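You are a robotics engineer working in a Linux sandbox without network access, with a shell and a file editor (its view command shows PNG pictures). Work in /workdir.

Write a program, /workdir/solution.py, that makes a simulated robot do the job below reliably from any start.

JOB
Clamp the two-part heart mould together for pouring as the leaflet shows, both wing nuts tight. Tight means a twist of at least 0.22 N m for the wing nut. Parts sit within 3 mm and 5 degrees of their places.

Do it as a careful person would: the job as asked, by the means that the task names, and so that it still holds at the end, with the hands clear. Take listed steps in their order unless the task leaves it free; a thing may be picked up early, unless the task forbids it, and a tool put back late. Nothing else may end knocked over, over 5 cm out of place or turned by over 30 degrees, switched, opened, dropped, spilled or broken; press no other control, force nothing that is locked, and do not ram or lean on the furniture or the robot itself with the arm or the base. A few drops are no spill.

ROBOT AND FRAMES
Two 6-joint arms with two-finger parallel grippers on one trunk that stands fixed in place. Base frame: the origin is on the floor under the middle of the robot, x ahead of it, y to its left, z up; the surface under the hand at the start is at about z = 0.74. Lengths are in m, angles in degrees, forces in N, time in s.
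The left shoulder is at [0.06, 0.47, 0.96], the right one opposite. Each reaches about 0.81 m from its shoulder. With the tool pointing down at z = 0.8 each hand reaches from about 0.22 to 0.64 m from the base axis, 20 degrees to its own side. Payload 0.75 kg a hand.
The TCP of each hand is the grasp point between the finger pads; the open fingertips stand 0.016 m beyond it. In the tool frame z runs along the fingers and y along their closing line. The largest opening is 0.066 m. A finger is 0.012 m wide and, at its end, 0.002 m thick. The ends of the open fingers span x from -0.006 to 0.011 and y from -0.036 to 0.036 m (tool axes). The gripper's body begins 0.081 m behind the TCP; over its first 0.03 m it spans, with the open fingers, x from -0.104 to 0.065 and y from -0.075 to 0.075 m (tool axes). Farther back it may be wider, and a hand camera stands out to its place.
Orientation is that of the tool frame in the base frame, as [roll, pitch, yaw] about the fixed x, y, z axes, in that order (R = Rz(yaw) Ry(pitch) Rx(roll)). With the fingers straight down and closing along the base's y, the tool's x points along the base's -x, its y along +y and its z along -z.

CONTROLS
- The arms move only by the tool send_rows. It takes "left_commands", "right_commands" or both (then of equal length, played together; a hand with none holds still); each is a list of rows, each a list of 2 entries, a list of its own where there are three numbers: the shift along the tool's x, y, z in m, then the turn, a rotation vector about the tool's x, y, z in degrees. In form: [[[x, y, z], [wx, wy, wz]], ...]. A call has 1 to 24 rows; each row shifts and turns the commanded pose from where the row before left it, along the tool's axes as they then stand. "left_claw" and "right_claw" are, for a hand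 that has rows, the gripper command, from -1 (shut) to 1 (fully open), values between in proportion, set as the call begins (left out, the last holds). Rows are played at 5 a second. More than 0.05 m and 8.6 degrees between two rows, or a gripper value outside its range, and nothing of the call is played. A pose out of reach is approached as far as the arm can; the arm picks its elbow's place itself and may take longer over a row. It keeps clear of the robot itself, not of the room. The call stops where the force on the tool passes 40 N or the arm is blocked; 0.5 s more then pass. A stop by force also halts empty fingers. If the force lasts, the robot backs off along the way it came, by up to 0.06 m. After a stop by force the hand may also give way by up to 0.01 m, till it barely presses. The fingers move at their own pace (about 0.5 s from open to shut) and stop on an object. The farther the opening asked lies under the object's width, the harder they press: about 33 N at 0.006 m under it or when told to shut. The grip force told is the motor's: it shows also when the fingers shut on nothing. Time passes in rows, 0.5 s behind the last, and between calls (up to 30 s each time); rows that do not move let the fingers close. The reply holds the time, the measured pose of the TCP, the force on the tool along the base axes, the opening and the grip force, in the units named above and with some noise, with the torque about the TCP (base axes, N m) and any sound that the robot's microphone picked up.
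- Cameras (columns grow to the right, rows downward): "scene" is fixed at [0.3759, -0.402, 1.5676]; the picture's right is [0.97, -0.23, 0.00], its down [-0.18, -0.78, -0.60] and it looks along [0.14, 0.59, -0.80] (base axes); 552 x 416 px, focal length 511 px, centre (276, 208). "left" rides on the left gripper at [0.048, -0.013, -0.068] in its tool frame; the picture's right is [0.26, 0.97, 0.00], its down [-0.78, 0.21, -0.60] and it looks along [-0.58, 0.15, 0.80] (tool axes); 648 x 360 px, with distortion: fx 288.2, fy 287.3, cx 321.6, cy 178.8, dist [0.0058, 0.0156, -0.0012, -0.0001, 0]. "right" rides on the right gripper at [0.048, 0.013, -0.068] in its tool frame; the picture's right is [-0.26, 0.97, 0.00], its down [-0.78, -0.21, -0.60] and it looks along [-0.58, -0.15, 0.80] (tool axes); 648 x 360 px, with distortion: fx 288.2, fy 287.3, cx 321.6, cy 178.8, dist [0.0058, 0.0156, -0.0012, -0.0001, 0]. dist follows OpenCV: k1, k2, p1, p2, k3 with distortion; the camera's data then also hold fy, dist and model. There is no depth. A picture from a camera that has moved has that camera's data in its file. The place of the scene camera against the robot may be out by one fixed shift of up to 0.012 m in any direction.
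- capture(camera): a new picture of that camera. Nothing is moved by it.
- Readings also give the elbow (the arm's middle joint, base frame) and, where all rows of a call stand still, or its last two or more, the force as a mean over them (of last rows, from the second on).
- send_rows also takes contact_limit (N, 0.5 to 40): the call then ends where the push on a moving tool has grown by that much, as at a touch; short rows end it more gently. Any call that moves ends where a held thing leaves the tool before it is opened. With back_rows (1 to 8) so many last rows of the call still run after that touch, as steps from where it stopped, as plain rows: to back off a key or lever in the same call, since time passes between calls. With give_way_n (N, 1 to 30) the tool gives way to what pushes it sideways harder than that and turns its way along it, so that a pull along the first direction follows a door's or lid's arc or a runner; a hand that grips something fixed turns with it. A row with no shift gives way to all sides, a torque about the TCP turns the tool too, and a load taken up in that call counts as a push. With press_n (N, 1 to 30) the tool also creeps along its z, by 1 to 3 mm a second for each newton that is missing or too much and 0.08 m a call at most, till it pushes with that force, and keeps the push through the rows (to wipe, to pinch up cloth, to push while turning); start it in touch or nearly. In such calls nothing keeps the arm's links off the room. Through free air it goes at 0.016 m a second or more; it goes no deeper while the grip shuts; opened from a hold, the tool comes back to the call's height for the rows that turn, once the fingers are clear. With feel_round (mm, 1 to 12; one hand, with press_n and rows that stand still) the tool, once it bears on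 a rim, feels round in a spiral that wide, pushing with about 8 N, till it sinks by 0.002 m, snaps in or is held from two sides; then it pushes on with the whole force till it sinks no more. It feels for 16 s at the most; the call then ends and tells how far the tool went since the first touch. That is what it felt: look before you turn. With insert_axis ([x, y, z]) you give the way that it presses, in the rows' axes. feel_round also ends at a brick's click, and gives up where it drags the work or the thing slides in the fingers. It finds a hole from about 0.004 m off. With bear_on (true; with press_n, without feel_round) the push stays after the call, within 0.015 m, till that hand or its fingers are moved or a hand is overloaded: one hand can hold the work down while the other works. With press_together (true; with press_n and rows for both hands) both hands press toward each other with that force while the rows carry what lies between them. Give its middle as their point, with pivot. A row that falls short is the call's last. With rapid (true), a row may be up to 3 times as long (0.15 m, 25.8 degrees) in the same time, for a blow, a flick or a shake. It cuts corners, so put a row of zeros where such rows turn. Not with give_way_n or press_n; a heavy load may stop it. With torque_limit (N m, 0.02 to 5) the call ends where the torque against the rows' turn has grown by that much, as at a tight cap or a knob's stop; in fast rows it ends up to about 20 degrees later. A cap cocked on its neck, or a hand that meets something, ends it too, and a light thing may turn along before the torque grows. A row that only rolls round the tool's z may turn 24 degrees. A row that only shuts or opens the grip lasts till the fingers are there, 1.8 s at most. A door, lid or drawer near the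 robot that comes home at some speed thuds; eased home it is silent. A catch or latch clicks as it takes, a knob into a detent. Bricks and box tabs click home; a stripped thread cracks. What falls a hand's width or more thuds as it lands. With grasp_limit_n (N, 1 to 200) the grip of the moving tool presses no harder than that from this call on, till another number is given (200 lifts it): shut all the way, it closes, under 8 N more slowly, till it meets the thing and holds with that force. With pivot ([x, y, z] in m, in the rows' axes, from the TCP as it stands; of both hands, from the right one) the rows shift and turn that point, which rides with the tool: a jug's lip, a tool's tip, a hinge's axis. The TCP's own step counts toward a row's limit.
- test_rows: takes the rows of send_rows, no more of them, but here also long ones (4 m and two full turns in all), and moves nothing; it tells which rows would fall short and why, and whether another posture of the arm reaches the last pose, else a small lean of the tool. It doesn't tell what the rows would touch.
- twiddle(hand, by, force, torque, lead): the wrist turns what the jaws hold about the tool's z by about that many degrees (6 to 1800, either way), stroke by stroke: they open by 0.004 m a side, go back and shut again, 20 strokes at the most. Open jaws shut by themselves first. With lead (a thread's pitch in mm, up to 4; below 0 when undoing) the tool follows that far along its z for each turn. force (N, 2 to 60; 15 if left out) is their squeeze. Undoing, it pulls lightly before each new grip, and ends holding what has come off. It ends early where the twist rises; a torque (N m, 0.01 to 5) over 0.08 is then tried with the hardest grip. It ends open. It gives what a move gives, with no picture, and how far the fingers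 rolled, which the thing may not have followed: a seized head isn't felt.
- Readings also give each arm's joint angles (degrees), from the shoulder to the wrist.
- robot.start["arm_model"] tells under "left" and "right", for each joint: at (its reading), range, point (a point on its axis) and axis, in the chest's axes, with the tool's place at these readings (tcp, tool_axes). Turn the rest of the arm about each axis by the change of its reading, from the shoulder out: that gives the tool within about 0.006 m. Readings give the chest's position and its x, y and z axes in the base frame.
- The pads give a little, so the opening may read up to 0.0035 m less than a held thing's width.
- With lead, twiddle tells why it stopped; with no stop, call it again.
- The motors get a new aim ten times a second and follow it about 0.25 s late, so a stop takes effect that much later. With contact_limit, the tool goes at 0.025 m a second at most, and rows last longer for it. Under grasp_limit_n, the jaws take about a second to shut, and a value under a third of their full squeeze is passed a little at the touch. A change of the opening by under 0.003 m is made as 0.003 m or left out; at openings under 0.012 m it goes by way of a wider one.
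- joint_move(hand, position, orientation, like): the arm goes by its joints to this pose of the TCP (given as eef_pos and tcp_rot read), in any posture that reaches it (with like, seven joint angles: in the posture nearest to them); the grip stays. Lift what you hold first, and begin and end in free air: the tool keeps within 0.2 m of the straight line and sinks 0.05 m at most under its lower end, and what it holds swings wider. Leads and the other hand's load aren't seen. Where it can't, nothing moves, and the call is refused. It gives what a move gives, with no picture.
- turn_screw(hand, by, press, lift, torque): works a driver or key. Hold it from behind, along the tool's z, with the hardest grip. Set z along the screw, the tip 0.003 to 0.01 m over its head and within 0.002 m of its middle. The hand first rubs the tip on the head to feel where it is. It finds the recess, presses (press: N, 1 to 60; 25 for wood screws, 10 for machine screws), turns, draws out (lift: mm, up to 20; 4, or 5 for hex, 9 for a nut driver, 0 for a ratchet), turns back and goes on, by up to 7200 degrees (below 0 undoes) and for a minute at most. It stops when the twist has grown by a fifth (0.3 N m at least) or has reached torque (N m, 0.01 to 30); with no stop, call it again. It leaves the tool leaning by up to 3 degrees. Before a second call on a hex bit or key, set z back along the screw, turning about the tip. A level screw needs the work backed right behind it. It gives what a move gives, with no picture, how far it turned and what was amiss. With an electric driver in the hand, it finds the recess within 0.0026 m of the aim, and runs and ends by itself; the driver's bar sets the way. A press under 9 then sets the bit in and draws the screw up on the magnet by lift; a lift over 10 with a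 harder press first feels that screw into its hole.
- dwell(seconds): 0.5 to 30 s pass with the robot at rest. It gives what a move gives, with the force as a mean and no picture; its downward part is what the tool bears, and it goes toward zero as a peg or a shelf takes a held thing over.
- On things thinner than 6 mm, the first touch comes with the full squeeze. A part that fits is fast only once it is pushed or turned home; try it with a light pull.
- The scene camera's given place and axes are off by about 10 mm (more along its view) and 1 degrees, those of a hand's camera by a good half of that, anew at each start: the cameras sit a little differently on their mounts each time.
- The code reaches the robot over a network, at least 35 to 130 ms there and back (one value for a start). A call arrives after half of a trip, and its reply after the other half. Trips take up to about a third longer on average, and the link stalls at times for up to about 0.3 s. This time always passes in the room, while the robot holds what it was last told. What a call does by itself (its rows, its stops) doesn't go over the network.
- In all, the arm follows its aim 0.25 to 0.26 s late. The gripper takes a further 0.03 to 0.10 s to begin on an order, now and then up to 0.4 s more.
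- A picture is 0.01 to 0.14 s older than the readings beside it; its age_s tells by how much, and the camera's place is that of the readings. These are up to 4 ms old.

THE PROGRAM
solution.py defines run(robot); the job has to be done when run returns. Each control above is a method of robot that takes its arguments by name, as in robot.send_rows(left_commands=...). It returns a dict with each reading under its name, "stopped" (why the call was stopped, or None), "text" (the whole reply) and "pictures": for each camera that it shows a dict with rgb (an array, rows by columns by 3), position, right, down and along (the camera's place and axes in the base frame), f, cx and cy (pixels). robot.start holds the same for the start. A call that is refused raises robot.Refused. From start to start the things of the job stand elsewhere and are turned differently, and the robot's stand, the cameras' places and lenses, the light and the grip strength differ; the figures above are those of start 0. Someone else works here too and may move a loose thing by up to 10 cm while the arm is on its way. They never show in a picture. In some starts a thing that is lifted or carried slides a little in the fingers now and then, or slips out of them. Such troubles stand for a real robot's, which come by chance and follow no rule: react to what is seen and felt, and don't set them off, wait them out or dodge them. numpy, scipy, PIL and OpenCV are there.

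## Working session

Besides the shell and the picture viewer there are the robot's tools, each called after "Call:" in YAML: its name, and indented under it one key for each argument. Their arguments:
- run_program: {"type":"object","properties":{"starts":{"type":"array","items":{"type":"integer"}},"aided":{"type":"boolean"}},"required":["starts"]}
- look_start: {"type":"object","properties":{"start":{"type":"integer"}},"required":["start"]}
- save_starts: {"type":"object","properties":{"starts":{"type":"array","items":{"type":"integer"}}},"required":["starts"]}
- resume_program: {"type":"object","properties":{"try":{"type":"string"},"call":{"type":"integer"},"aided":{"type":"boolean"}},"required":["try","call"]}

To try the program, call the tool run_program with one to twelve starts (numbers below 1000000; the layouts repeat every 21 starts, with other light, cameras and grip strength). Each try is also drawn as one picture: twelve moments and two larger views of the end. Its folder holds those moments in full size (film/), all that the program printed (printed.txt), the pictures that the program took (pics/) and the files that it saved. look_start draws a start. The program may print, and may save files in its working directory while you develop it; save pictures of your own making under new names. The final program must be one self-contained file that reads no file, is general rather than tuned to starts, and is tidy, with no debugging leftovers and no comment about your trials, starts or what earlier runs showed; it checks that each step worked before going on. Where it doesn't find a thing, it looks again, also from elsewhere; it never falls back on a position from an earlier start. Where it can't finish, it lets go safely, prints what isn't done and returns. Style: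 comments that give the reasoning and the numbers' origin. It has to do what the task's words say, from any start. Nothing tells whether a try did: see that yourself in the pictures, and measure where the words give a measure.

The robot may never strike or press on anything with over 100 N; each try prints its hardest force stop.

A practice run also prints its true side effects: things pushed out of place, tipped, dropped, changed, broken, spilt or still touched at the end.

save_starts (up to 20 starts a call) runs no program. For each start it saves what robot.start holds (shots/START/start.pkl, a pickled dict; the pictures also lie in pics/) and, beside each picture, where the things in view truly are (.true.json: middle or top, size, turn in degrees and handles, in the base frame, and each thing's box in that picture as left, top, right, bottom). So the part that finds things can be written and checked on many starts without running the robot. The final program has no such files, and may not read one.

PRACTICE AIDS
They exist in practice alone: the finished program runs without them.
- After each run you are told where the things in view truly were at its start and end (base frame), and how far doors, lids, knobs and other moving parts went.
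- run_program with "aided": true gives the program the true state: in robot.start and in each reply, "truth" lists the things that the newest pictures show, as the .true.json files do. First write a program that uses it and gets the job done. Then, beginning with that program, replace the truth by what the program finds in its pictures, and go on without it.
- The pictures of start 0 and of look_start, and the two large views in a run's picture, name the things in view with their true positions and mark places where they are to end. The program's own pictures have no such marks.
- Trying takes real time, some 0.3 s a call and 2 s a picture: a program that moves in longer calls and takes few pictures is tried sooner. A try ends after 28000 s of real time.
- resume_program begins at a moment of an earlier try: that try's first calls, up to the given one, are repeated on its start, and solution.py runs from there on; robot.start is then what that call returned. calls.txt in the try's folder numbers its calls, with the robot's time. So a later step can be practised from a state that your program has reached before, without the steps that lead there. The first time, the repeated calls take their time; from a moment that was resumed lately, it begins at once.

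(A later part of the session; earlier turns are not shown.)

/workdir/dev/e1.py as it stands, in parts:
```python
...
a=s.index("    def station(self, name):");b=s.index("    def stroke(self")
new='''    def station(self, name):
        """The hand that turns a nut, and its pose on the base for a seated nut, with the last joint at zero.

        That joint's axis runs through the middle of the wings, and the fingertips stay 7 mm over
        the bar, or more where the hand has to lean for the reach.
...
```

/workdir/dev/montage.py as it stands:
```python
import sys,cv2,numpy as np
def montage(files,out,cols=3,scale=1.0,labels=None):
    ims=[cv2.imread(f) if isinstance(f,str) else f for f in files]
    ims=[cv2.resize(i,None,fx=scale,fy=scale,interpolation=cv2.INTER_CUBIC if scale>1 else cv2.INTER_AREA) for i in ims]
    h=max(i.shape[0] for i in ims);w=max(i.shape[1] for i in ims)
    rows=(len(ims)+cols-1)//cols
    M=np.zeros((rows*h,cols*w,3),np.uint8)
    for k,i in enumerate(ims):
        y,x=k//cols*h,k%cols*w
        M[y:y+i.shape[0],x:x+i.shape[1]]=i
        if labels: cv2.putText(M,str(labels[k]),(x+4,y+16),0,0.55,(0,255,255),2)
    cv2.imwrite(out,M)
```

Call:
run_program:
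  starts: [1021,1033,1034,1035,1036,1037,1038,1039,1040,1041,1042,1043]

```text
start 1021: the program ran to its end; ended at 973 s after 834 calls; force stops 0; side effects: none; picture: runs/059_start1021/film.png
truly, at the start (base frame, m): clamp base middle [0.514, 0.022, 0.774], turned -102.0 degrees; pink mould half middle [0.45, 0.191, 0.75], turned 10.0 degrees; core pin middle [0.529, -0.233, 0.765], turned -87.0 degrees; core pin middle [0.531, -0.273, 0.765], turned -87.0 degrees; blue mould half middle [0.596, 0.22, 0.749], turned 99.0 degrees; clamp bar middle [0.647, -0.066, 0.756], turned -75.0 degrees; pouring funnel middle [0.365, -0.132, 0.765], turned 170.0 degrees; wing nut middle [0.599, -0.305, 0.748], turned -99.0 degrees; wing nut middle [0.451, -0.209, 0.748], turned 173.0 degrees; parts block middle [0.531, -0.278, 0.75], turned -87.0 degrees; clamp bar rest middle [0.647, -0.066, 0.746], turned -75.0 degrees; cottage ridge beam middle [0.514, 0.36, 0.746], turned -90.0 degrees
truly, at the end (base frame, m): clamp base middle [0.515, 0.023, 0.774], turned -102.0 degrees; pink mould half middle [0.515, 0.022, 0.762], turned -102.0 degrees; blue mould half middle [0.516, 0.023, 0.781], turned 78.0 degrees; clamp bar middle [0.515, 0.023, 0.794], turned -102.0 degrees; pouring funnel middle [0.516, 0.023, 0.805], turned 49.0 degrees; wing nut middle [0.531, 0.099, 0.808], turned 142.0 degrees; wing nut middle [0.499, -0.054, 0.808], turned 158.0 degrees; cottage roof slab middle [0.514, 0.433, 0.754], turned 90.0 degrees; cottage ridge beam middle [0.514, 0.36, 0.746], turned -90.0 degrees; cottage roof slab middle [0.514, 0.512, 0.754], turned -90.0 degrees; parts block middle [0.528, -0.277, 0.75], turned -86.0 degrees; cottage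 base middle [0.519, 0.647, 0.752], turned -90.0 degrees
Done: lay the pink half in the fence.
Done: set the first pin.
Done: set the second pin.
Trying again: blue does not show.
Trying again: blue is not where it was.
Done: lay the blue half on.
Done: lay the bar on.
Done: run the first nut down.
The twist on nut 2 has reached 0.38 N m.
Done: run the second nut down.
The twist on nut 1 has reached 0.76 N m.
Done: tighten the first nut.
The twist on nut 2 has reached 0.71 N m.
Done: tighten the second nut.
Done: set the funnel in.
The mould is clamped, both nuts are tight and the funnel is in.

start 1033: the program ran to its end; ended at 889 s after 781 calls; force stops 0; side effects: none; picture: runs/059_start1033/film.png
truly, at the start (base frame, m): clamp base middle [0.362, -0.111, 0.774], turned 174.0 degrees; pink mould half middle [0.449, 0.196, 0.75], turned -87.0 degrees; core pin middle [0.508, -0.221, 0.765], turned -77.0 degrees; core pin middle [0.517, -0.26, 0.765], turned -77.0 degrees; blue mould half middle [0.576, 0.112, 0.749], turned 131.0 degrees; clamp bar middle [0.622, -0.165, 0.756], turned -81.0 degrees; pouring funnel middle [0.389, -0.241, 0.765], turned -139.0 degrees; wing nut middle [0.43, 0.02, 0.748], turned 6.0 degrees; wing nut middle [0.513, -0.383, 0.748], turned -99.0 degrees; parts block middle [0.518, -0.265, 0.75], turned -77.0 degrees; cottage ridge beam middle [0.514, 0.31, 0.746], turned -90.0 degrees; clamp bar rest middle [0.622, -0.165, 0.746], turned -81.0 degrees; cottage roof slab middle [0.514, 0.383, 0.754], turned 90.0 degrees
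truly, at the end (base frame, m): clamp base middle [0.361, -0.111, 0.774], turned 172.0 degrees; pink mould half middle [0.361, -0.111, 0.762], turned 172.0 degrees; core pin middle [0.331, -0.106, 0.772], turned -48.0 degrees; blue mould half middle [0.36, -0.111, 0.781], turned -8.0 degrees; clamp bar middle [0.36, -0.111, 0.794], turned -8.0 degrees; pouring funnel middle [0.361, -0.111, 0.805], turned 110.0 degrees; wing nut middle [0.284, -0.1, 0.808], turned -148.0 degrees; wing nut middle [0.438, -0.123, 0.808], turned 15.0 degrees; cottage roof slab middle [0.514, 0.462, 0.754], turned -90.0 degrees; cottage roof slab middle [0.514, 0.383, 0.754], turned 90.0 degrees; cottage ridge beam middle [0.514, 0.31, 0.746], turned -90.0 degrees; parts block middle [0.517, -0.265, 0.75], turned -77.0 degrees
Done: lay the pink half in the fence.
Done: set the first pin.
Done: set the second pin.
Done: lay the blue half on.
Done: lay the bar on.
Done: run the first nut down.
The twist on nut 2 has reached 0.34 N m.
Done: run the second nut down.
The twist on nut 1 has reached 0.92 N m.
Done: tighten the first nut.
The twist on nut 2 has reached 0.79 N m.
Done: tighten the second nut.
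Done: set the funnel in.
The mould is clamped, both nuts are tight and the funnel is in.

start 1034: the program ran to its end; ended at 868 s after 741 calls; force stops 0; side effects: none; picture: runs/059_start1034/film.png
truly, at the start (base frame, m): clamp base middle [0.404, 0.005, 0.774], turned 32.0 degrees; pink mould half middle [0.316, 0.217, 0.75], turned 80.0 degrees; core pin middle [0.554, -0.182, 0.765], turned -102.0 degrees; blue mould half middle [0.446, 0.295, 0.749], turned 67.0 degrees; clamp bar middle [0.594, 0.045, 0.756], turned -93.0 degrees; pouring funnel middle [0.289, -0.246, 0.765], turned 37.0 degrees; wing nut middle [0.635, -0.105, 0.748], turned 95.0 degrees; wing nut middle [0.571, -0.324, 0.748], turned 21.0 degrees; clamp bar rest middle [0.594, 0.045, 0.746], turned -93.0 degrees; parts block middle [0.553, -0.187, 0.75], turned -102.0 degrees; cottage ridge beam middle [0.514, 0.411, 0.746], turned -90.0 degrees
truly, at the end (base frame, m): clamp base middle [0.404, 0.005, 0.774], turned 31.0 degrees; pink mould half middle [0.404, 0.006, 0.762], turned -149.0 degrees; blue mould half middle [0.405, 0.005, 0.781], turned -149.0 degrees; clamp bar middle [0.404, 0.006, 0.794], turned -148.0 degrees; pouring funnel middle [0.405, 0.006, 0.805], turned 178.0 degrees; wing nut middle [0.338, -0.036, 0.808], turned 1.0 degrees; wing nut middle [0.471, 0.046, 0.808], turned 120.0 degrees; cottage ridge beam middle [0.514, 0.411, 0.746], turned -90.0 degrees
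Done: lay the pink half in the fence.
Done: set the first pin.
Done: set the second pin.
Done: lay the blue half on.
Done: lay the bar on.
Done: run the first nut down.
The twist on nut 2 has reached 0.31 N m.
Done: run the second nut down.
The twist on nut 1 has reached 0.87 N m.
Done: tighten the first nut.
The twist on nut 2 has reached 0.52 N m.
Done: tighten the second nut.
Done: set the funnel in.
The mould is clamped, both nuts are tight and the funnel is in.

start 1035: the program ran to its end; ended at 878 s after 713 calls; force stops 0; side effects: none; picture: runs/059_start1035/film.png
truly, at the start (base frame, m): clamp base middle [0.408, -0.009, 0.774], turned -117.0 degrees; pink mould half middle [0.388, 0.301, 0.75], turned 177.0 degrees; core pin middle [0.572, -0.175, 0.765], turned -91.0 degrees; blue mould half middle [0.528, 0.208, 0.749], turned 13.0 degrees; clamp bar middle [0.585, 0.039, 0.756], turned -60.0 degrees; pouring funnel middle [0.651, -0.238, 0.765], turned -10.0 degrees; wing nut middle [0.466, -0.212, 0.748], turned 143.0 degrees; wing nut middle [0.441, -0.268, 0.748], turned 30.0 degrees; parts block middle [0.572, -0.18, 0.75], turned -91.0 degrees; clamp bar rest middle [0.585, 0.039, 0.746], turned -60.0 degrees
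truly, at the end (base frame, m): clamp base middle [0.407, -0.008, 0.774], turned -117.0 degrees; pink mould half middle [0.408, -0.008, 0.762], turned -117.0 degrees; blue mould half middle [0.408, -0.006, 0.781], turned -117.0 degrees; clamp bar middle [0.408, -0.007, 0.794], turned -117.0 degrees; pouring funnel middle [0.408, -0.007, 0.805], turned 16.0 degrees; wing nut middle [0.372, -0.077, 0.808], turned 173.0 degrees; wing nut middle [0.443, 0.061, 0.808], turned 137.0 degrees; cottage ridge beam middle [0.514, 0.41, 0.746], turned -90.0 degrees; cottage roof slab middle [0.514, 0.483, 0.754], turned 90.0 degrees; cottage roof slab middle [0.514, 0.562, 0.754], turned -90.0 degrees; cottage roof heart middle [0.649, 0.422, 0.764], turned -90.0 degrees
Trying again: pink does not show.
Done: lay the pink half in the fence.
Done: set the first pin.
Done: set the second pin.
Done: lay the blue half on.
Done: lay the bar on.
Done: run the first nut down.
The twist on nut 2 has reached 0.63 N m.
Done: run the second nut down.
The twist on nut 1 has reached 0.96 N m.
Done: tighten the first nut.
The twist on nut 2 has reached 0.60 N m.
Done: tighten the second nut.
Done: set the funnel in.
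The mould is clamped, both nuts are tight and the funnel is in.

start 1036: the program ran to its end; ended at 879 s after 786 calls; force stops 0; side effects: none; picture: runs/059_start1036/film.png
truly, at the start (base frame, m): clamp base middle [0.418, -0.045, 0.774], turned -172.0 degrees; pink mould half middle [0.37, 0.135, 0.75], turned -149.0 degrees; core pin middle [0.579, -0.237, 0.765], turned -90.0 degrees; core pin middle [0.579, -0.277, 0.765], turned -90.0 degrees; blue mould half middle [0.595, 0.164, 0.749], turned 116.0 degrees; clamp bar middle [0.623, -0.094, 0.756], turned -124.0 degrees; pouring funnel middle [0.43, -0.352, 0.765], turned 59.0 degrees; wing nut middle [0.657, -0.341, 0.748], turned 27.0 degrees; wing nut middle [0.443, -0.162, 0.748], turned -89.0 degrees; parts block middle [0.579, -0.282, 0.75], turned -90.0 degrees; clamp bar rest middle [0.623, -0.094, 0.746], turned -124.0 degrees
truly, at the end (base frame, m): clamp base middle [0.418, -0.045, 0.774], turned -172.0 degrees; pink mould half middle [0.419, -0.044, 0.762], turned -172.0 degrees; blue mould half middle [0.419, -0.044, 0.781], turned -172.0 degrees; clamp bar middle [0.419, -0.044, 0.794], turned -173.0 degrees; pouring funnel middle [0.419, -0.044, 0.805], turned -28.0 degrees; wing nut middle [0.495, -0.035, 0.808], turned -147.0 degrees; wing nut middle [0.341, -0.055, 0.808], turned -64.0 degrees; cottage roof slab middle [0.514, 0.463, 0.754], turned -90.0 degrees; cottage roof slab middle [0.514, 0.383, 0.754], turned 90.0 degrees; cottage ridge beam middle [0.514, 0.311, 0.746], turned -90.0 degrees; cottage base middle [0.519, 0.598, 0.752], turned -90.0 degrees; parts block middle [0.579, -0.281, 0.75], turned -90.0 degrees
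Done: lay the pink half in the fence.
Done: set the first pin.
Done: set the second pin.
Done: lay the blue half on.
Done: lay the bar on.
Done: run the first nut down.
Trying again: nut 2 slipped out.
The twist on nut 2 has reached 0.49 N m.
Done: run the second nut down.
The twist on nut 1 has reached 0.94 N m.
Done: tighten the first nut.
The twist on nut 2 has reached 0.55 N m.
Done: tighten the second nut.
Done: set the funnel in.
The mould is clamped, both nuts are tight and the funnel is in.

start 1037: the program ran to its end; ended at 845 s after 717 calls; force stops 0; side effects: none; picture: runs/059_start1037/film.png
truly, at the start (base frame, m): clamp base middle [0.426, -0.04, 0.774], turned 153.0 degrees; pink mould half middle [0.415, 0.114, 0.75], turned 166.0 degrees; core pin middle [0.579, -0.137, 0.765], turned -90.0 degrees; core pin middle [0.579, -0.177, 0.765], turned -90.0 degrees; blue mould half middle [0.578, 0.226, 0.749], turned 20.0 degrees; clamp bar middle [0.601, 0.068, 0.756], turned -94.0 degrees; pouring funnel middle [0.329, -0.248, 0.765], turned 82.0 degrees; wing nut middle [0.507, -0.243, 0.748], turned 73.0 degrees; wing nut middle [0.656, -0.195, 0.748], turned -44.0 degrees; parts block middle [0.579, -0.182, 0.75], turned -90.0 degrees; clamp bar rest middle [0.601, 0.068, 0.746], turned -94.0 degrees
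truly, at the end (base frame, m): clamp base middle [0.426, -0.04, 0.774], turned 152.0 degrees; pink mould half middle [0.426, -0.04, 0.762], turned 152.0 degrees; blue mould half middle [0.426, -0.04, 0.781], turned -27.0 degrees; clamp bar middle [0.426, -0.041, 0.794], turned 153.0 degrees; wing nut middle [0.495, -0.077, 0.808], turned 102.0 degrees
Done: lay the pink half in the fence.
Done: set the first pin.
Done: set the second pin.
Trying again: blue does not show.
Done: lay the blue half on.
Done: lay the bar on.
Done: run the first nut down.
The twist on nut 2 has reached 0.45 N m.
Done: run the second nut down.
The twist on nut 1 has reached 0.80 N m.
Done: tighten the first nut.
The twist on nut 2 has reached 0.64 N m.
Done: tighten the second nut.
Done: set the funnel in.
The mould is clamped, both nuts are tight and the funnel is in.

start 1038: the program ran to its end; ended at 888 s after 744 calls; force stops 0; side effects: none; picture: runs/059_start1038/film.png
truly, at the start (base frame, m): clamp base middle [0.366, -0.091, 0.774], turned 55.0 degrees; pink mould half middle [0.451, 0.281, 0.75], turned 9.0 degrees; core pin middle [0.584, -0.073, 0.765], turned -93.0 degrees; core pin middle [0.582, -0.113, 0.765], turned -93.0 degrees; blue mould half middle [0.622, 0.274, 0.749], turned -175.0 degrees; clamp bar middle [0.533, 0.12, 0.756], turned -88.0 degrees; pouring funnel middle [0.511, -0.255, 0.765], turned 106.0 degrees; wing nut middle [0.369, 0.172, 0.748], turned 20.0 degrees; wing nut middle [0.506, -0.022, 0.748], turned -4.0 degrees; clamp bar rest middle [0.533, 0.12, 0.746], turned -88.0 degrees; parts block middle [0.582, -0.118, 0.75], turned -93.0 degrees
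truly, at the end (base frame, m): clamp base middle [0.366, -0.09, 0.774], turned 54.0 degrees; pink mould half middle [0.367, -0.09, 0.762], turned 54.0 degrees; blue mould half middle [0.367, -0.089, 0.781], turned 54.0 degrees; clamp bar middle [0.366, -0.09, 0.794], turned -126.0 degrees; pouring funnel middle [0.367, -0.09, 0.805], turned 169.0 degrees; wing nut middle [0.412, -0.027, 0.808], turned -32.0 degrees; wing nut middle [0.32, -0.153, 0.808], turned -37.0 degrees; cottage ridge beam middle [0.514, 0.46, 0.746], turned -90.0 degrees; cottage roof slab middle [0.514, 0.533, 0.754], turned 90.0 degrees; cottage roof slab middle [0.514, 0.612, 0.754], turned -90.0 degrees
Done: lay the pink half in the fence.
Done: set the first pin.
Done: set the second pin.
Done: lay the blue half on.
Done: lay the bar on.
Done: run the first nut down.
The twist on nut 2 has reached 0.32 N m.
Done: run the second nut down.
The twist on nut 1 has reached 0.76 N m.
Done: tighten the first nut.
The twist on nut 2 has reached 0.52 N m.
Done: tighten the second nut.
Done: set the funnel in.
The mould is clamped, both nuts are tight and the funnel is in.

start 1039: the program ran to its end; ended at 877 s after 691 calls; force stops 0; side effects: none; picture: runs/059_start1039/film.png
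truly, at the start (base frame, m): clamp base middle [0.335, 0.02, 0.774], turned 94.0 degrees; pink mould half middle [0.392, 0.24, 0.75], turned 77.0 degrees; core pin middle [0.566, -0.188, 0.765], turned -86.0 degrees; blue mould half middle [0.561, 0.213, 0.749], turned -141.0 degrees; clamp bar middle [0.541, 0.026, 0.756], turned -116.0 degrees; pouring funnel middle [0.665, -0.174, 0.765], turned -120.0 degrees; wing nut middle [0.463, -0.233, 0.748], turned 49.0 degrees; parts block middle [0.566, -0.193, 0.75], turned -86.0 degrees; clamp bar rest middle [0.541, 0.026, 0.746], turned -116.0 degrees; cottage ridge beam middle [0.514, 0.41, 0.746], turned -90.0 degrees; cottage roof slab middle [0.514, 0.483, 0.754], turned 90.0 degrees; cottage roof heart middle [0.649, 0.422, 0.764], turned -90.0 degrees
truly, at the end (base frame, m): clamp base middle [0.335, 0.02, 0.774], turned 94.0 degrees; pink mould half middle [0.336, 0.021, 0.762], turned 94.0 degrees; blue mould half middle [0.336, 0.021, 0.781], turned 94.0 degrees; clamp bar middle [0.336, 0.021, 0.794], turned -86.0 degrees; pouring funnel middle [0.336, 0.02, 0.805], turned -114.0 degrees; wing nut middle [0.341, -0.057, 0.808], turned -166.0 degrees; wing nut middle [0.33, 0.098, 0.808], turned -82.0 degrees; cottage ridge beam middle [0.514, 0.41, 0.746], turned -90.0 degrees; cottage roof slab middle [0.514, 0.483, 0.754], turned 90.0 degrees; cottage roof slab middle [0.514, 0.562, 0.754], turned -90.0 degrees
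Done: lay the pink half in the fence.
Done: set the first pin.
Done: set the second pin.
Done: lay the blue half on.
Done: lay the bar on.
Done: run the first nut down.
The twist on nut 2 has reached 0.33 N m.
Done: run the second nut down.
The twist on nut 1 has reached 0.52 N m.
Done: tighten the first nut.
The twist on nut 2 has reached 0.67 N m.
Done: tighten the second nut.
Done: set the funnel in.
The mould is clamped, both nuts are tight and the funnel is in.

start 1040: the program ran to its end; ended at 940 s after 801 calls; force stops 0; side effects: none; picture: runs/059_start1040/film.png
truly, at the start (base frame, m): clamp base middle [0.355, -0.049, 0.774], turned -2.0 degrees; pink mould half middle [0.386, 0.21, 0.75], turned -65.0 degrees; core pin middle [0.555, -0.235, 0.765], turned -108.0 degrees; core pin middle [0.542, -0.273, 0.765], turned -108.0 degrees; blue mould half middle [0.582, 0.161, 0.749], turned -79.0 degrees; clamp bar middle [0.64, -0.089, 0.756], turned -60.0 degrees; pouring funnel middle [0.519, -0.097, 0.765], turned 137.0 degrees; wing nut middle [0.451, -0.277, 0.748], turned -62.0 degrees; wing nut middle [0.68, -0.271, 0.748], turned 127.0 degrees; cottage ridge beam middle [0.514, 0.31, 0.746], turned -90.0 degrees; clamp bar rest middle [0.64, -0.089, 0.746], turned -60.0 degrees; parts block middle [0.54, -0.277, 0.75], turned -108.0 degrees; cottage roof slab middle [0.514, 0.383, 0.754], turned 90.0 degrees
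truly, at the end (base frame, m): clamp base middle [0.354, -0.049, 0.774], turned -2.0 degrees; pink mould half middle [0.355, -0.048, 0.762], turned -3.0 degrees; core pin middle [0.324, -0.047, 0.772], turned -81.0 degrees; core pin middle [0.386, -0.05, 0.772], turned 57.0 degrees; blue mould half middle [0.356, -0.048, 0.781], turned -3.0 degrees; clamp bar middle [0.355, -0.048, 0.794], turned 178.0 degrees; pouring funnel middle [0.355, -0.048, 0.805], turned 159.0 degrees; wing nut middle [0.276, -0.045, 0.808], turned 53.0 degrees; wing nut middle [0.432, -0.052, 0.808], turned 29.0 degrees; cottage roof slab middle [0.514, 0.462, 0.754], turned -90.0 degrees; cottage roof slab middle [0.514, 0.383, 0.754], turned 90.0 degrees; cottage ridge beam middle [0.514, 0.31, 0.746], turned -90.0 degrees; parts block middle [0.541, -0.277, 0.75], turned -109.0 degrees
Trying again: pink slipped out.
Done: lay the pink half in the fence.
Done: set the first pin.
Done: set the second pin.
Done: lay the blue half on.
Done: lay the bar on.
Done: run the first nut down.
The twist on nut 2 has reached 0.28 N m.
Done: run the second nut down.
The twist on nut 1 has reached 0.76 N m.
Done: tighten the first nut.
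The twist on nut 2 has reached 0.82 N m.
Done: tighten the second nut.
Done: set the funnel in.
The mould is clamped, both nuts are tight and the funnel is in.

start 1041: the program ran to its end; ended at 1759 s after 1350 calls; force stops 0; side effects: none; picture: runs/059_start1041/film.png
truly, at the start (base frame, m): clamp base middle [0.444, 0.002, 0.774], turned -10.0 degrees; pink mould half middle [0.416, 0.188, 0.75], turned 6.0 degrees; core pin middle [0.528, -0.299, 0.765], turned -89.0 degrees; core pin middle [0.529, -0.339, 0.765], turned -89.0 degrees; blue mould half middle [0.582, 0.202, 0.749], turned 55.0 degrees; clamp bar middle [0.623, -0.04, 0.756], turned -89.0 degrees; pouring funnel middle [0.423, -0.135, 0.765], turned -25.0 degrees; wing nut middle [0.281, -0.255, 0.748], turned -139.0 degrees; wing nut middle [0.558, -0.146, 0.748], turned 2.0 degrees; cottage ridge beam middle [0.514, 0.311, 0.746], turned -90.0 degrees; parts block middle [0.529, -0.344, 0.75], turned -89.0 degrees; clamp bar rest middle [0.623, -0.04, 0.746], turned -89.0 degrees; cottage roof slab middle [0.514, 0.383, 0.754], turned 90.0 degrees
truly, at the end (base frame, m): clamp bar middle [0.444, 0.002, 0.794], turned -10.0 degrees; wing nut middle [0.558, -0.146, 0.748], turned 2.0 degrees; cottage roof slab middle [0.514, 0.463, 0.754], turned -90.0 degrees; cottage roof slab middle [0.514, 0.383, 0.754], turned 90.0 degrees; parts block middle [0.526, -0.345, 0.75], turned -89.0 degrees; cottage ridge beam middle [0.514, 0.311, 0.746], turned -90.0 degrees; cottage base middle [0.519, 0.598, 0.752], turned -90.0 degrees
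Done: lay the pink half in the fence.
Done: set the first pin.
Done: set the second pin.
Done: lay the blue half on.
Done: lay the bar on.
Trying again: nut 1 slipped out.
Trying again: nut 1 is out of reach.
Trying again: nut 1 is out of reach.
Trying again: nut 1 is out of reach.
Trying again: nut 1 is out of reach.
Trying again: nut 1 is out of reach.
Trying again: nut 1 is out of reach.
Trying again: nut 1 is out of reach.
Trying again: nut 1 is out of reach.
Trying again: nut 1 is out of reach.
Trying again: nut 1 is out of reach.
Trying again: nut 1 is out of reach.
Trying again: nut 1 is out of reach.
Trying again: nut 1 is out of reach.
Trying again: nut 1 is out of reach.
Stopped: can't find nut 1. Not done: run the first nut down, run the second nut down, tighten the first nut, tighten the second nut, set the funnel in.

start 1042: the program ran to its end; ended at 973 s after 799 calls; force stops 0; side effects: none; picture: runs/059_start1042/film.png
truly, at the start (base frame, m): clamp base middle [0.514, 0.022, 0.774], turned -102.0 degrees; pink mould half middle [0.45, 0.191, 0.75], turned 10.0 degrees; core pin middle [0.529, -0.233, 0.765], turned -87.0 degrees; core pin middle [0.531, -0.273, 0.765], turned -87.0 degrees; blue mould half middle [0.596, 0.22, 0.749], turned 99.0 degrees; clamp bar middle [0.647, -0.066, 0.756], turned -75.0 degrees; pouring funnel middle [0.365, -0.132, 0.765], turned 170.0 degrees; wing nut middle [0.599, -0.305, 0.748], turned -99.0 degrees; wing nut middle [0.451, -0.209, 0.748], turned 173.0 degrees; parts block middle [0.531, -0.278, 0.75], turned -87.0 degrees; clamp bar rest middle [0.647, -0.066, 0.746], turned -75.0 degrees
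truly, at the end (base frame, m): clamp base middle [0.514, 0.021, 0.774], turned -104.0 degrees; pink mould half middle [0.515, 0.021, 0.762], turned -104.0 degrees; blue mould half middle [0.514, 0.022, 0.781], turned -104.0 degrees; clamp bar middle [0.514, 0.022, 0.794], turned -104.0 degrees; wing nut middle [0.533, 0.097, 0.808], turned 122.0 degrees; cottage ridge beam middle [0.514, 0.36, 0.746], turned -90.0 degrees; parts block middle [0.528, -0.277, 0.75], turned -86.0 degrees
Done: lay the pink half in the fence.
Done: set the first pin.
Done: set the second pin.
Done: lay the blue half on.
Done: lay the bar on.
Done: run the first nut down.
The twist on nut 2 has reached 0.36 N m.
Done: run the second nut down.
The twist on nut 1 has reached 1.04 N m.
Done: tighten the first nut.
The twist on nut 2 has reached 0.61 N m.
Done: tighten the second nut.
Done: set the funnel in.
The mould is clamped, both nuts are tight and the funnel is in.

start 1043: the program ran to its end; ended at 951 s after 775 calls; force stops 0; side effects: none; picture: runs/059_start1043/film.png
truly, at the start (base frame, m): clamp base middle [0.429, 0.015, 0.774], turned 142.0 degrees; pink mould half middle [0.439, 0.229, 0.75], turned 42.0 degrees; core pin middle [0.633, -0.18, 0.765], turned -95.0 degrees; core pin middle [0.629, -0.22, 0.765], turned -95.0 degrees; blue mould half middle [0.598, 0.239, 0.749], turned 85.0 degrees; clamp bar middle [0.618, 0.021, 0.756], turned -69.0 degrees; pouring funnel middle [0.452, -0.275, 0.765], turned 13.0 degrees; wing nut middle [0.526, -0.221, 0.748], turned 55.0 degrees; wing nut middle [0.408, -0.173, 0.748], turned 25.0 degrees; parts block middle [0.629, -0.225, 0.75], turned -95.0 degrees
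truly, at the end (base frame, m): clamp base middle [0.43, 0.015, 0.774], turned 141.0 degrees; pink mould half middle [0.43, 0.014, 0.762], turned -39.0 degrees; blue mould half middle [0.43, 0.015, 0.781], turned 141.0 degrees; clamp bar middle [0.43, 0.015, 0.794], turned -39.0 degrees; pouring funnel middle [0.43, 0.015, 0.805], turned 179.0 degrees; wing nut middle [0.49, -0.034, 0.808], turned 80.0 degrees; wing nut middle [0.369, 0.064, 0.808], turned 16.0 degrees; cottage roof slab middle [0.514, 0.433, 0.754], turned 90.0 degrees; cottage ridge beam middle [0.514, 0.361, 0.746], turned -90.0 degrees
Done: lay the pink half in the fence.
Done: set the first pin.
Done: set the second pin.
Done: lay the blue half on.
Done: lay the bar on.
Done: run the first nut down.
Trying again: nut 2 does not show.
The twist on nut 2 has reached 0.32 N m.
Done: run the second nut down.
The twist on nut 1 has reached 0.92 N m.
Done: tighten the first nut.
The twist on nut 2 has reached 0.59 N m.
Done: tighten the second nut.
Done: set the funnel in.
The mould is clamped, both nuts are tight and the funnel is in.
```

```bash
cd /workdir/dev; python3 - <<'E'
import glob
from montage import montage
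def pics(d): return sorted([f for f in glob.glob(d+'/pics/*.png') if 'scene' not in f],key=lambda f:int(f.split('/')[-1].split('_')[0]))
D=sorted(glob.glob('/workdir/runs/059_start*'))
montage([pics(d)[-1] for d in D],'/workdir/view/b.png',3,.8,[d[-4:] for d in D])
F=pics('/workdir/runs/059_start1041')
F=[f for f in F if 340<=int(f.split('/')[-1].split('_')[0])][:42]
montage(F,'/workdir/view/c.png',6,.41,[f.split('/')[-1][:5] for f in F])
E
timeout 200 python3 pinpics.py 059
```

```text
1021 2 378; 1033 2 291; 1034 2 281; 1035 2 267; 1036 2 323; 1037 2 257; 1038 1 339; 1039 2 215; 1040 2 336; 1041 2 286; 1042 2 339; 1043 2 269; 
```

View /workdir/view/b.png

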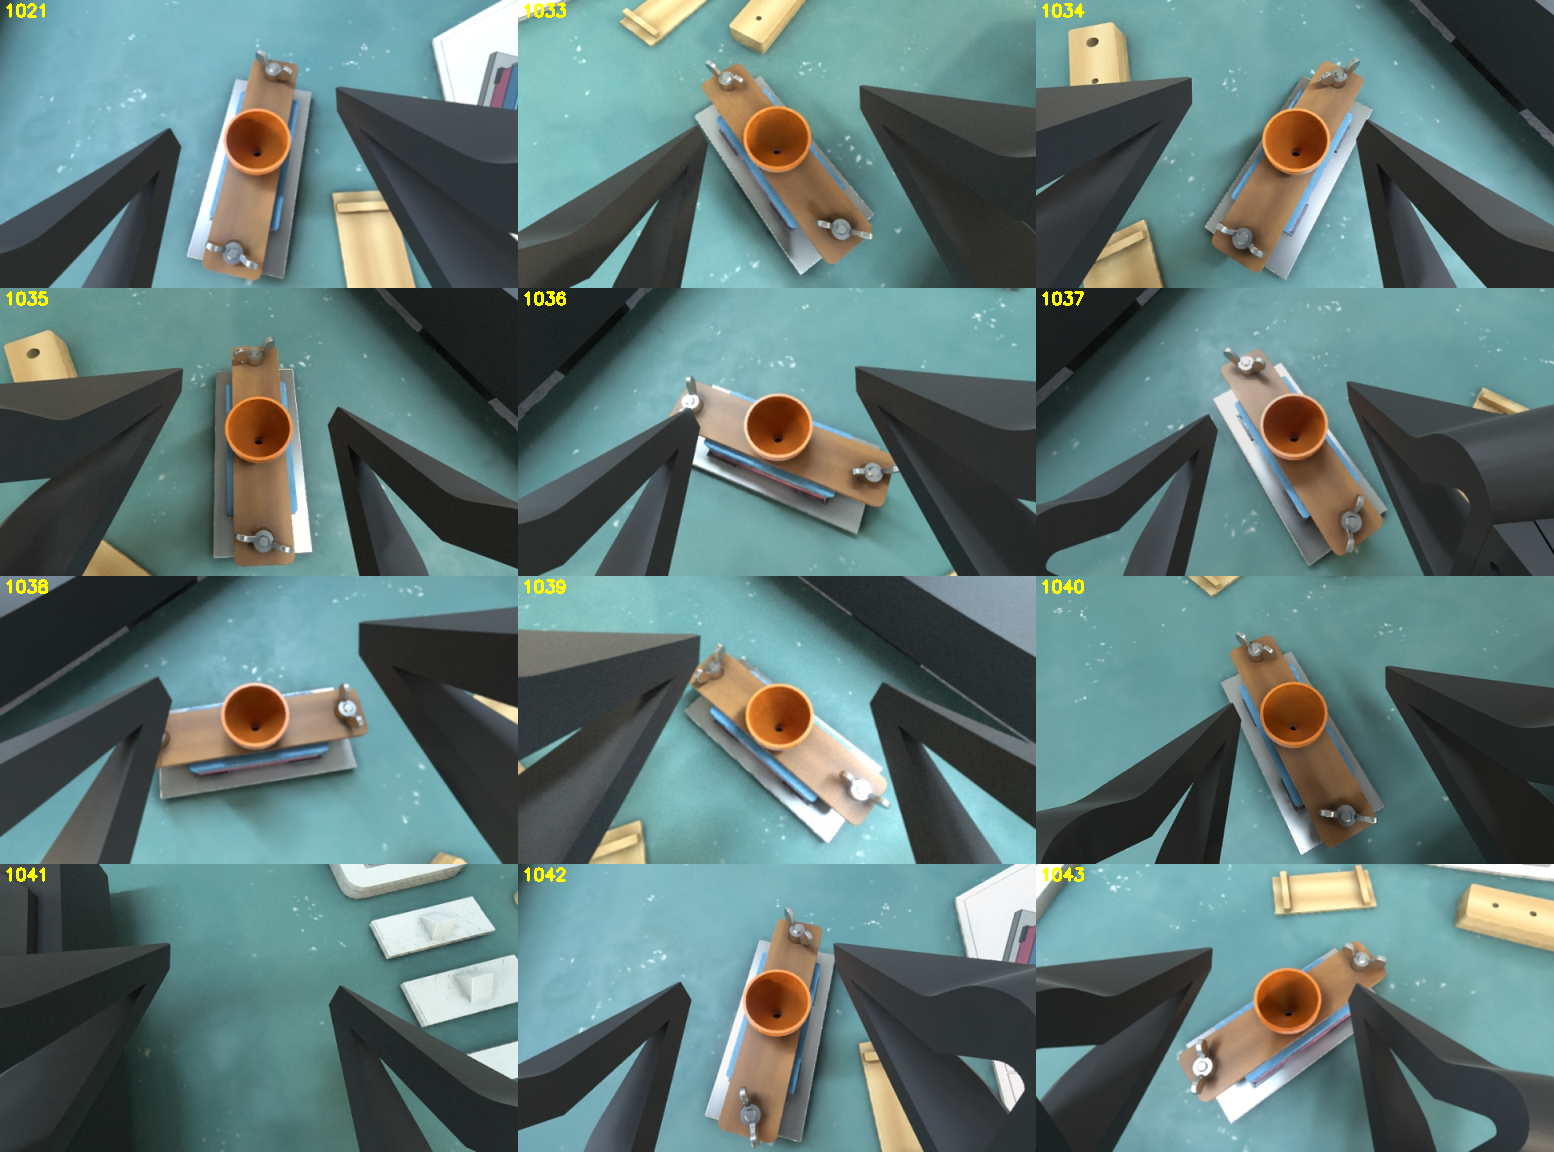

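View /workdir/view/a.png

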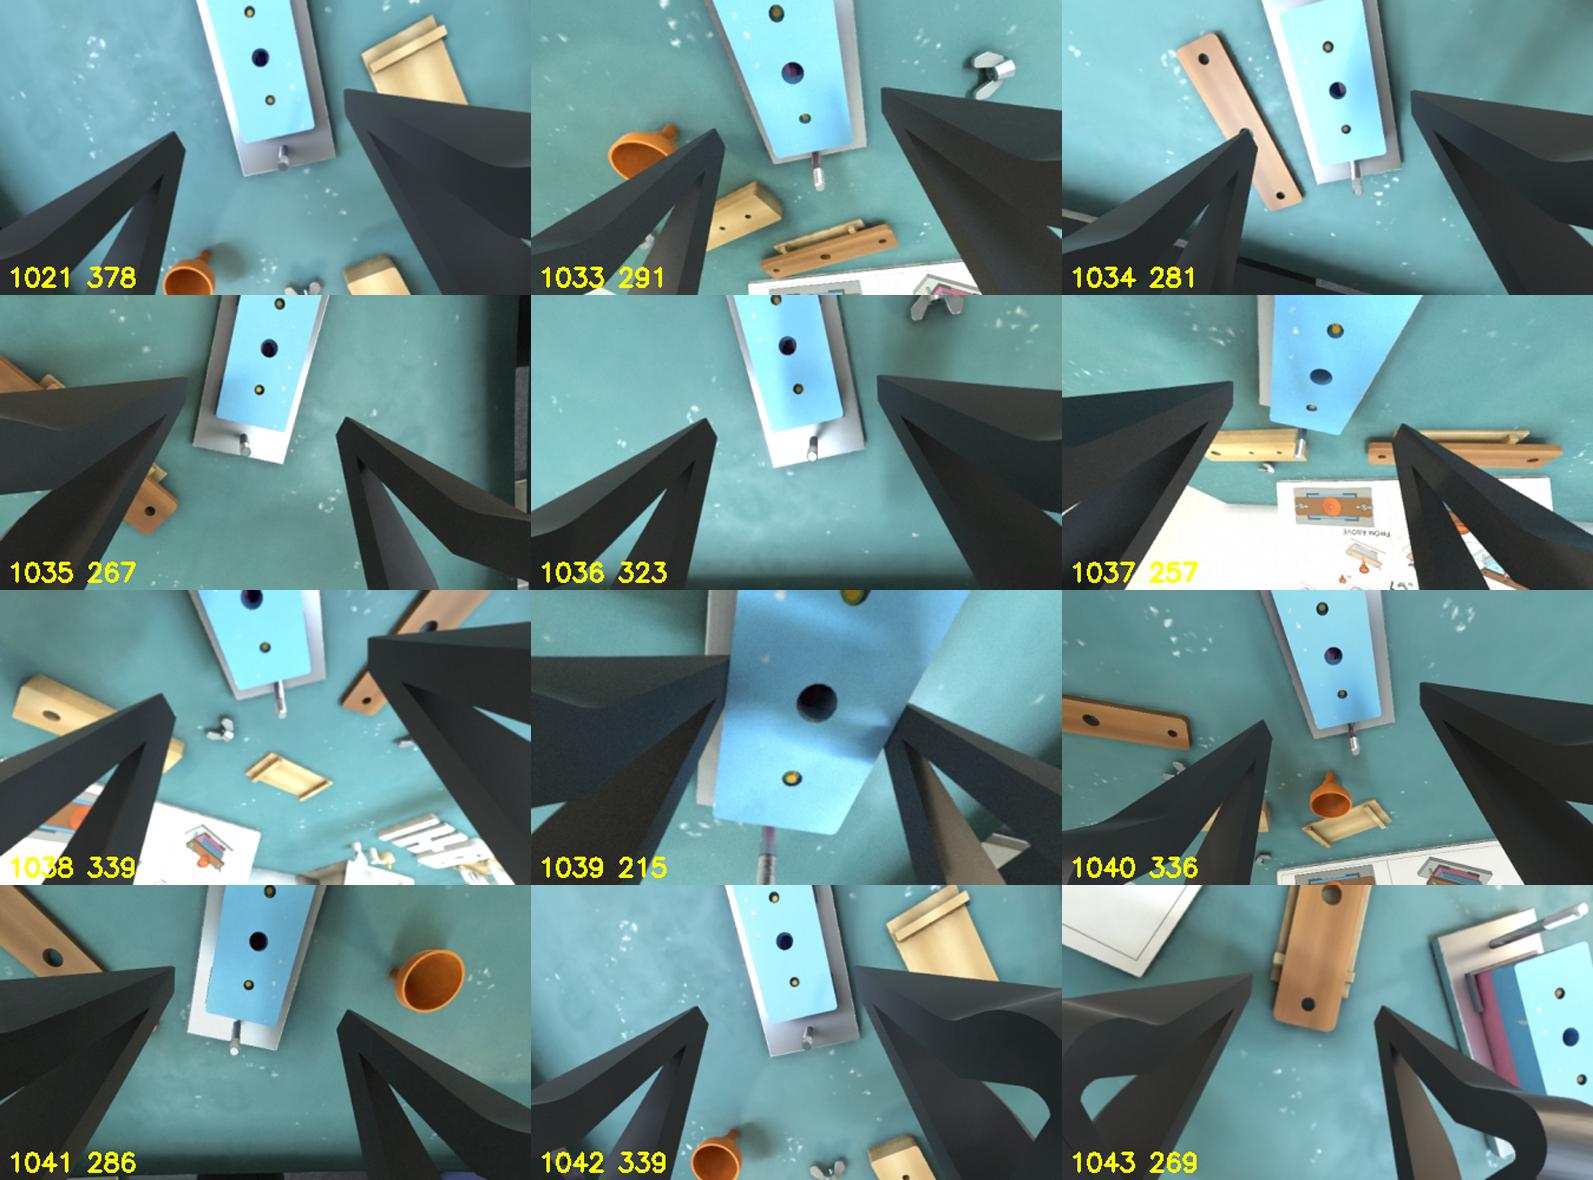

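View /workdir/view/c.png

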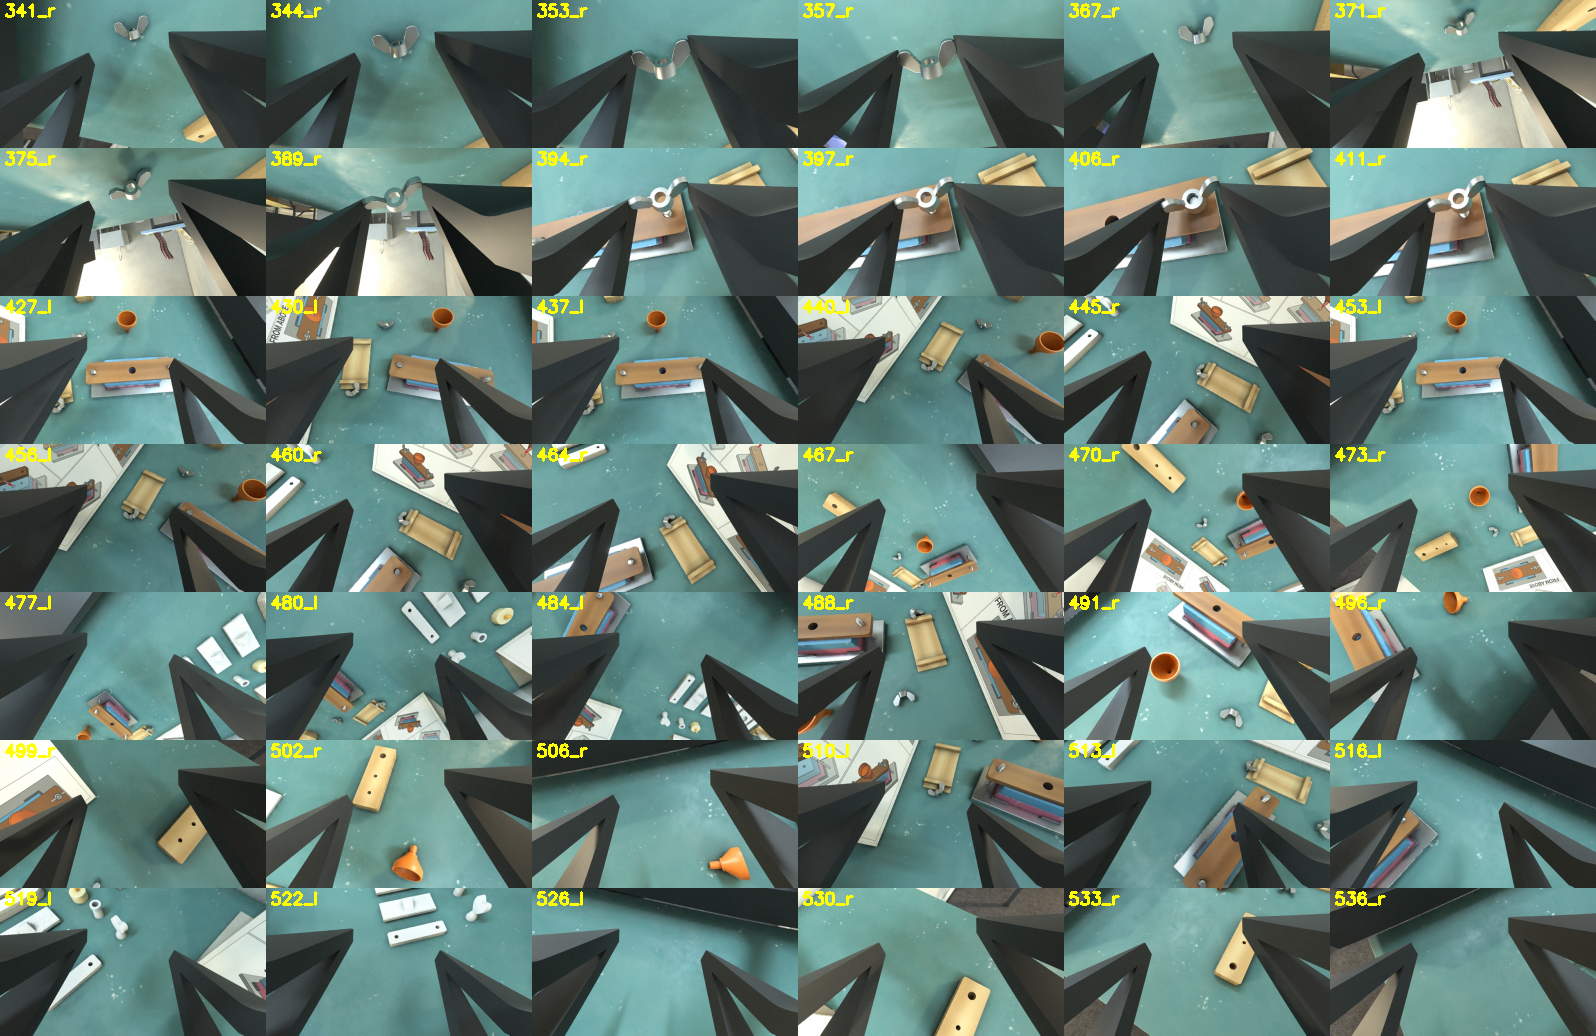

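```bash
cd /workdir/dev; python3 - <<'E'
import glob
from montage import montage
F=sorted([f for f in glob.glob('/workdir/runs/059_start1038/pics/*.png') if 'scene' not in f],key=lambda f:int(f.split('/')[-1].split('_')[0]))
F=[f for f in F if 225<=int(f.split('/')[-1].split('_')[0])<=345][-20:]
montage(F,'/workdir/view/a.png',4,.61,[f.split('/')[-1][:5] for f in F])
E
cmp ../solution.py final_C.py && echo "solution.py is the file that ran"
```

```text
solution.py is the file that ran
```

View /workdir/view/a.png

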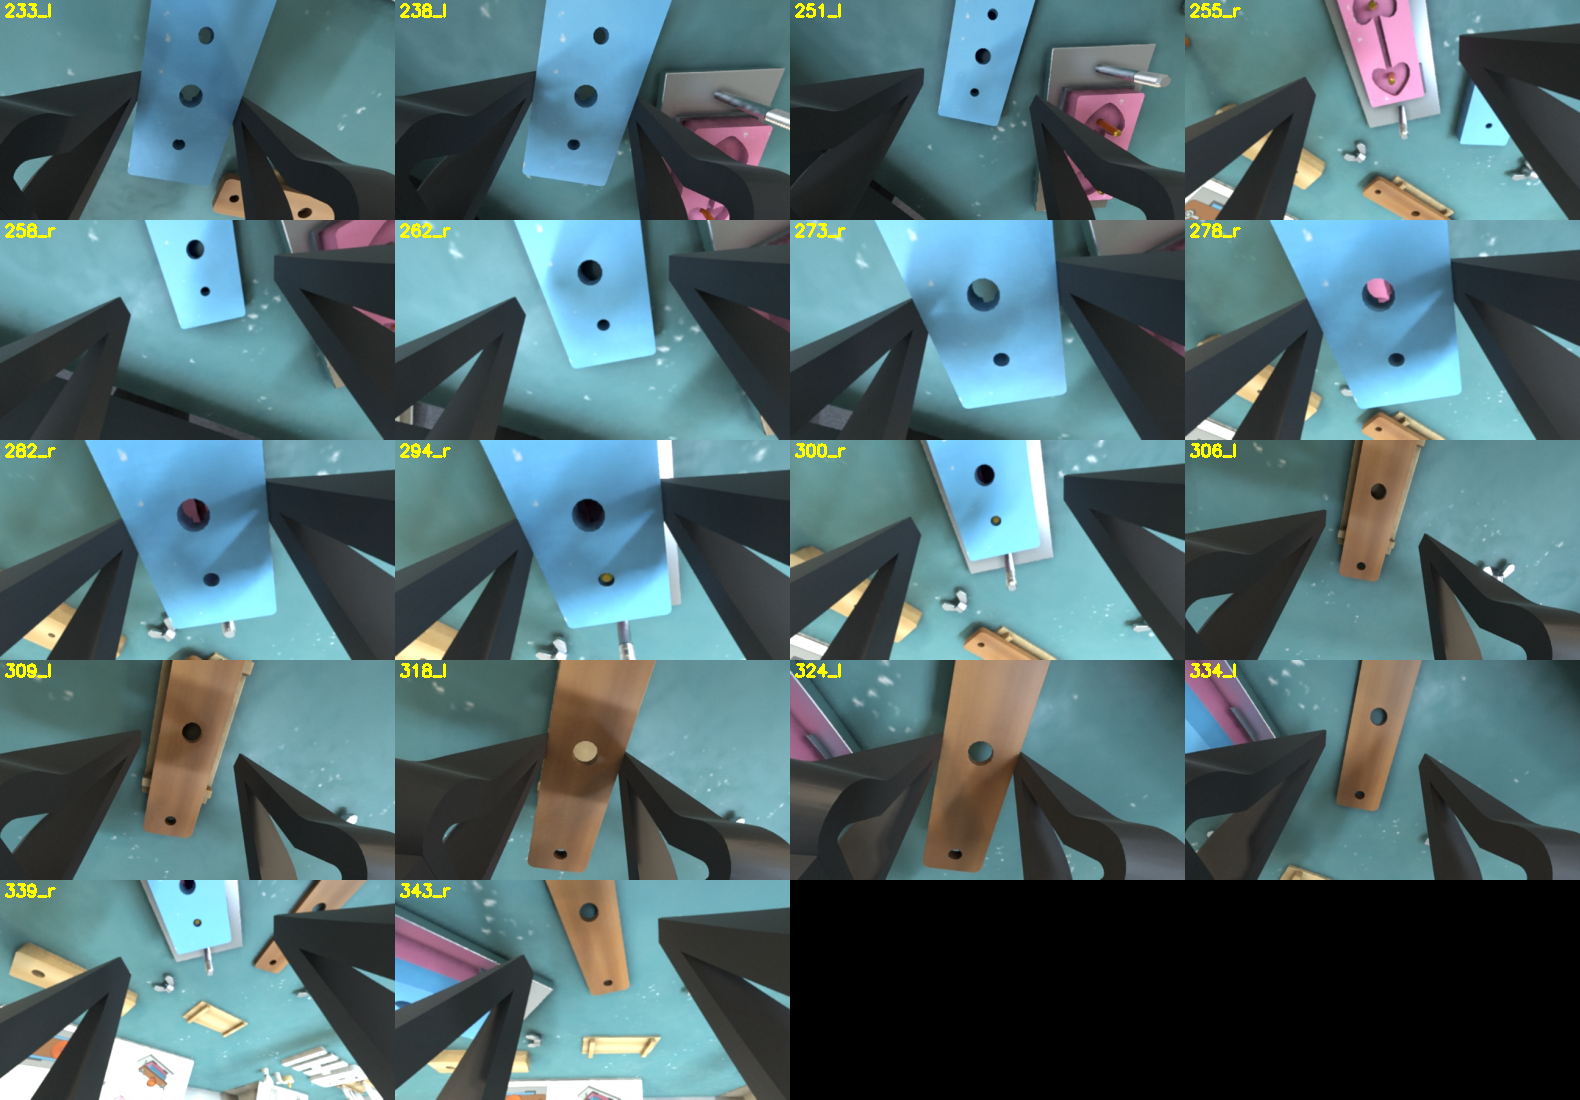

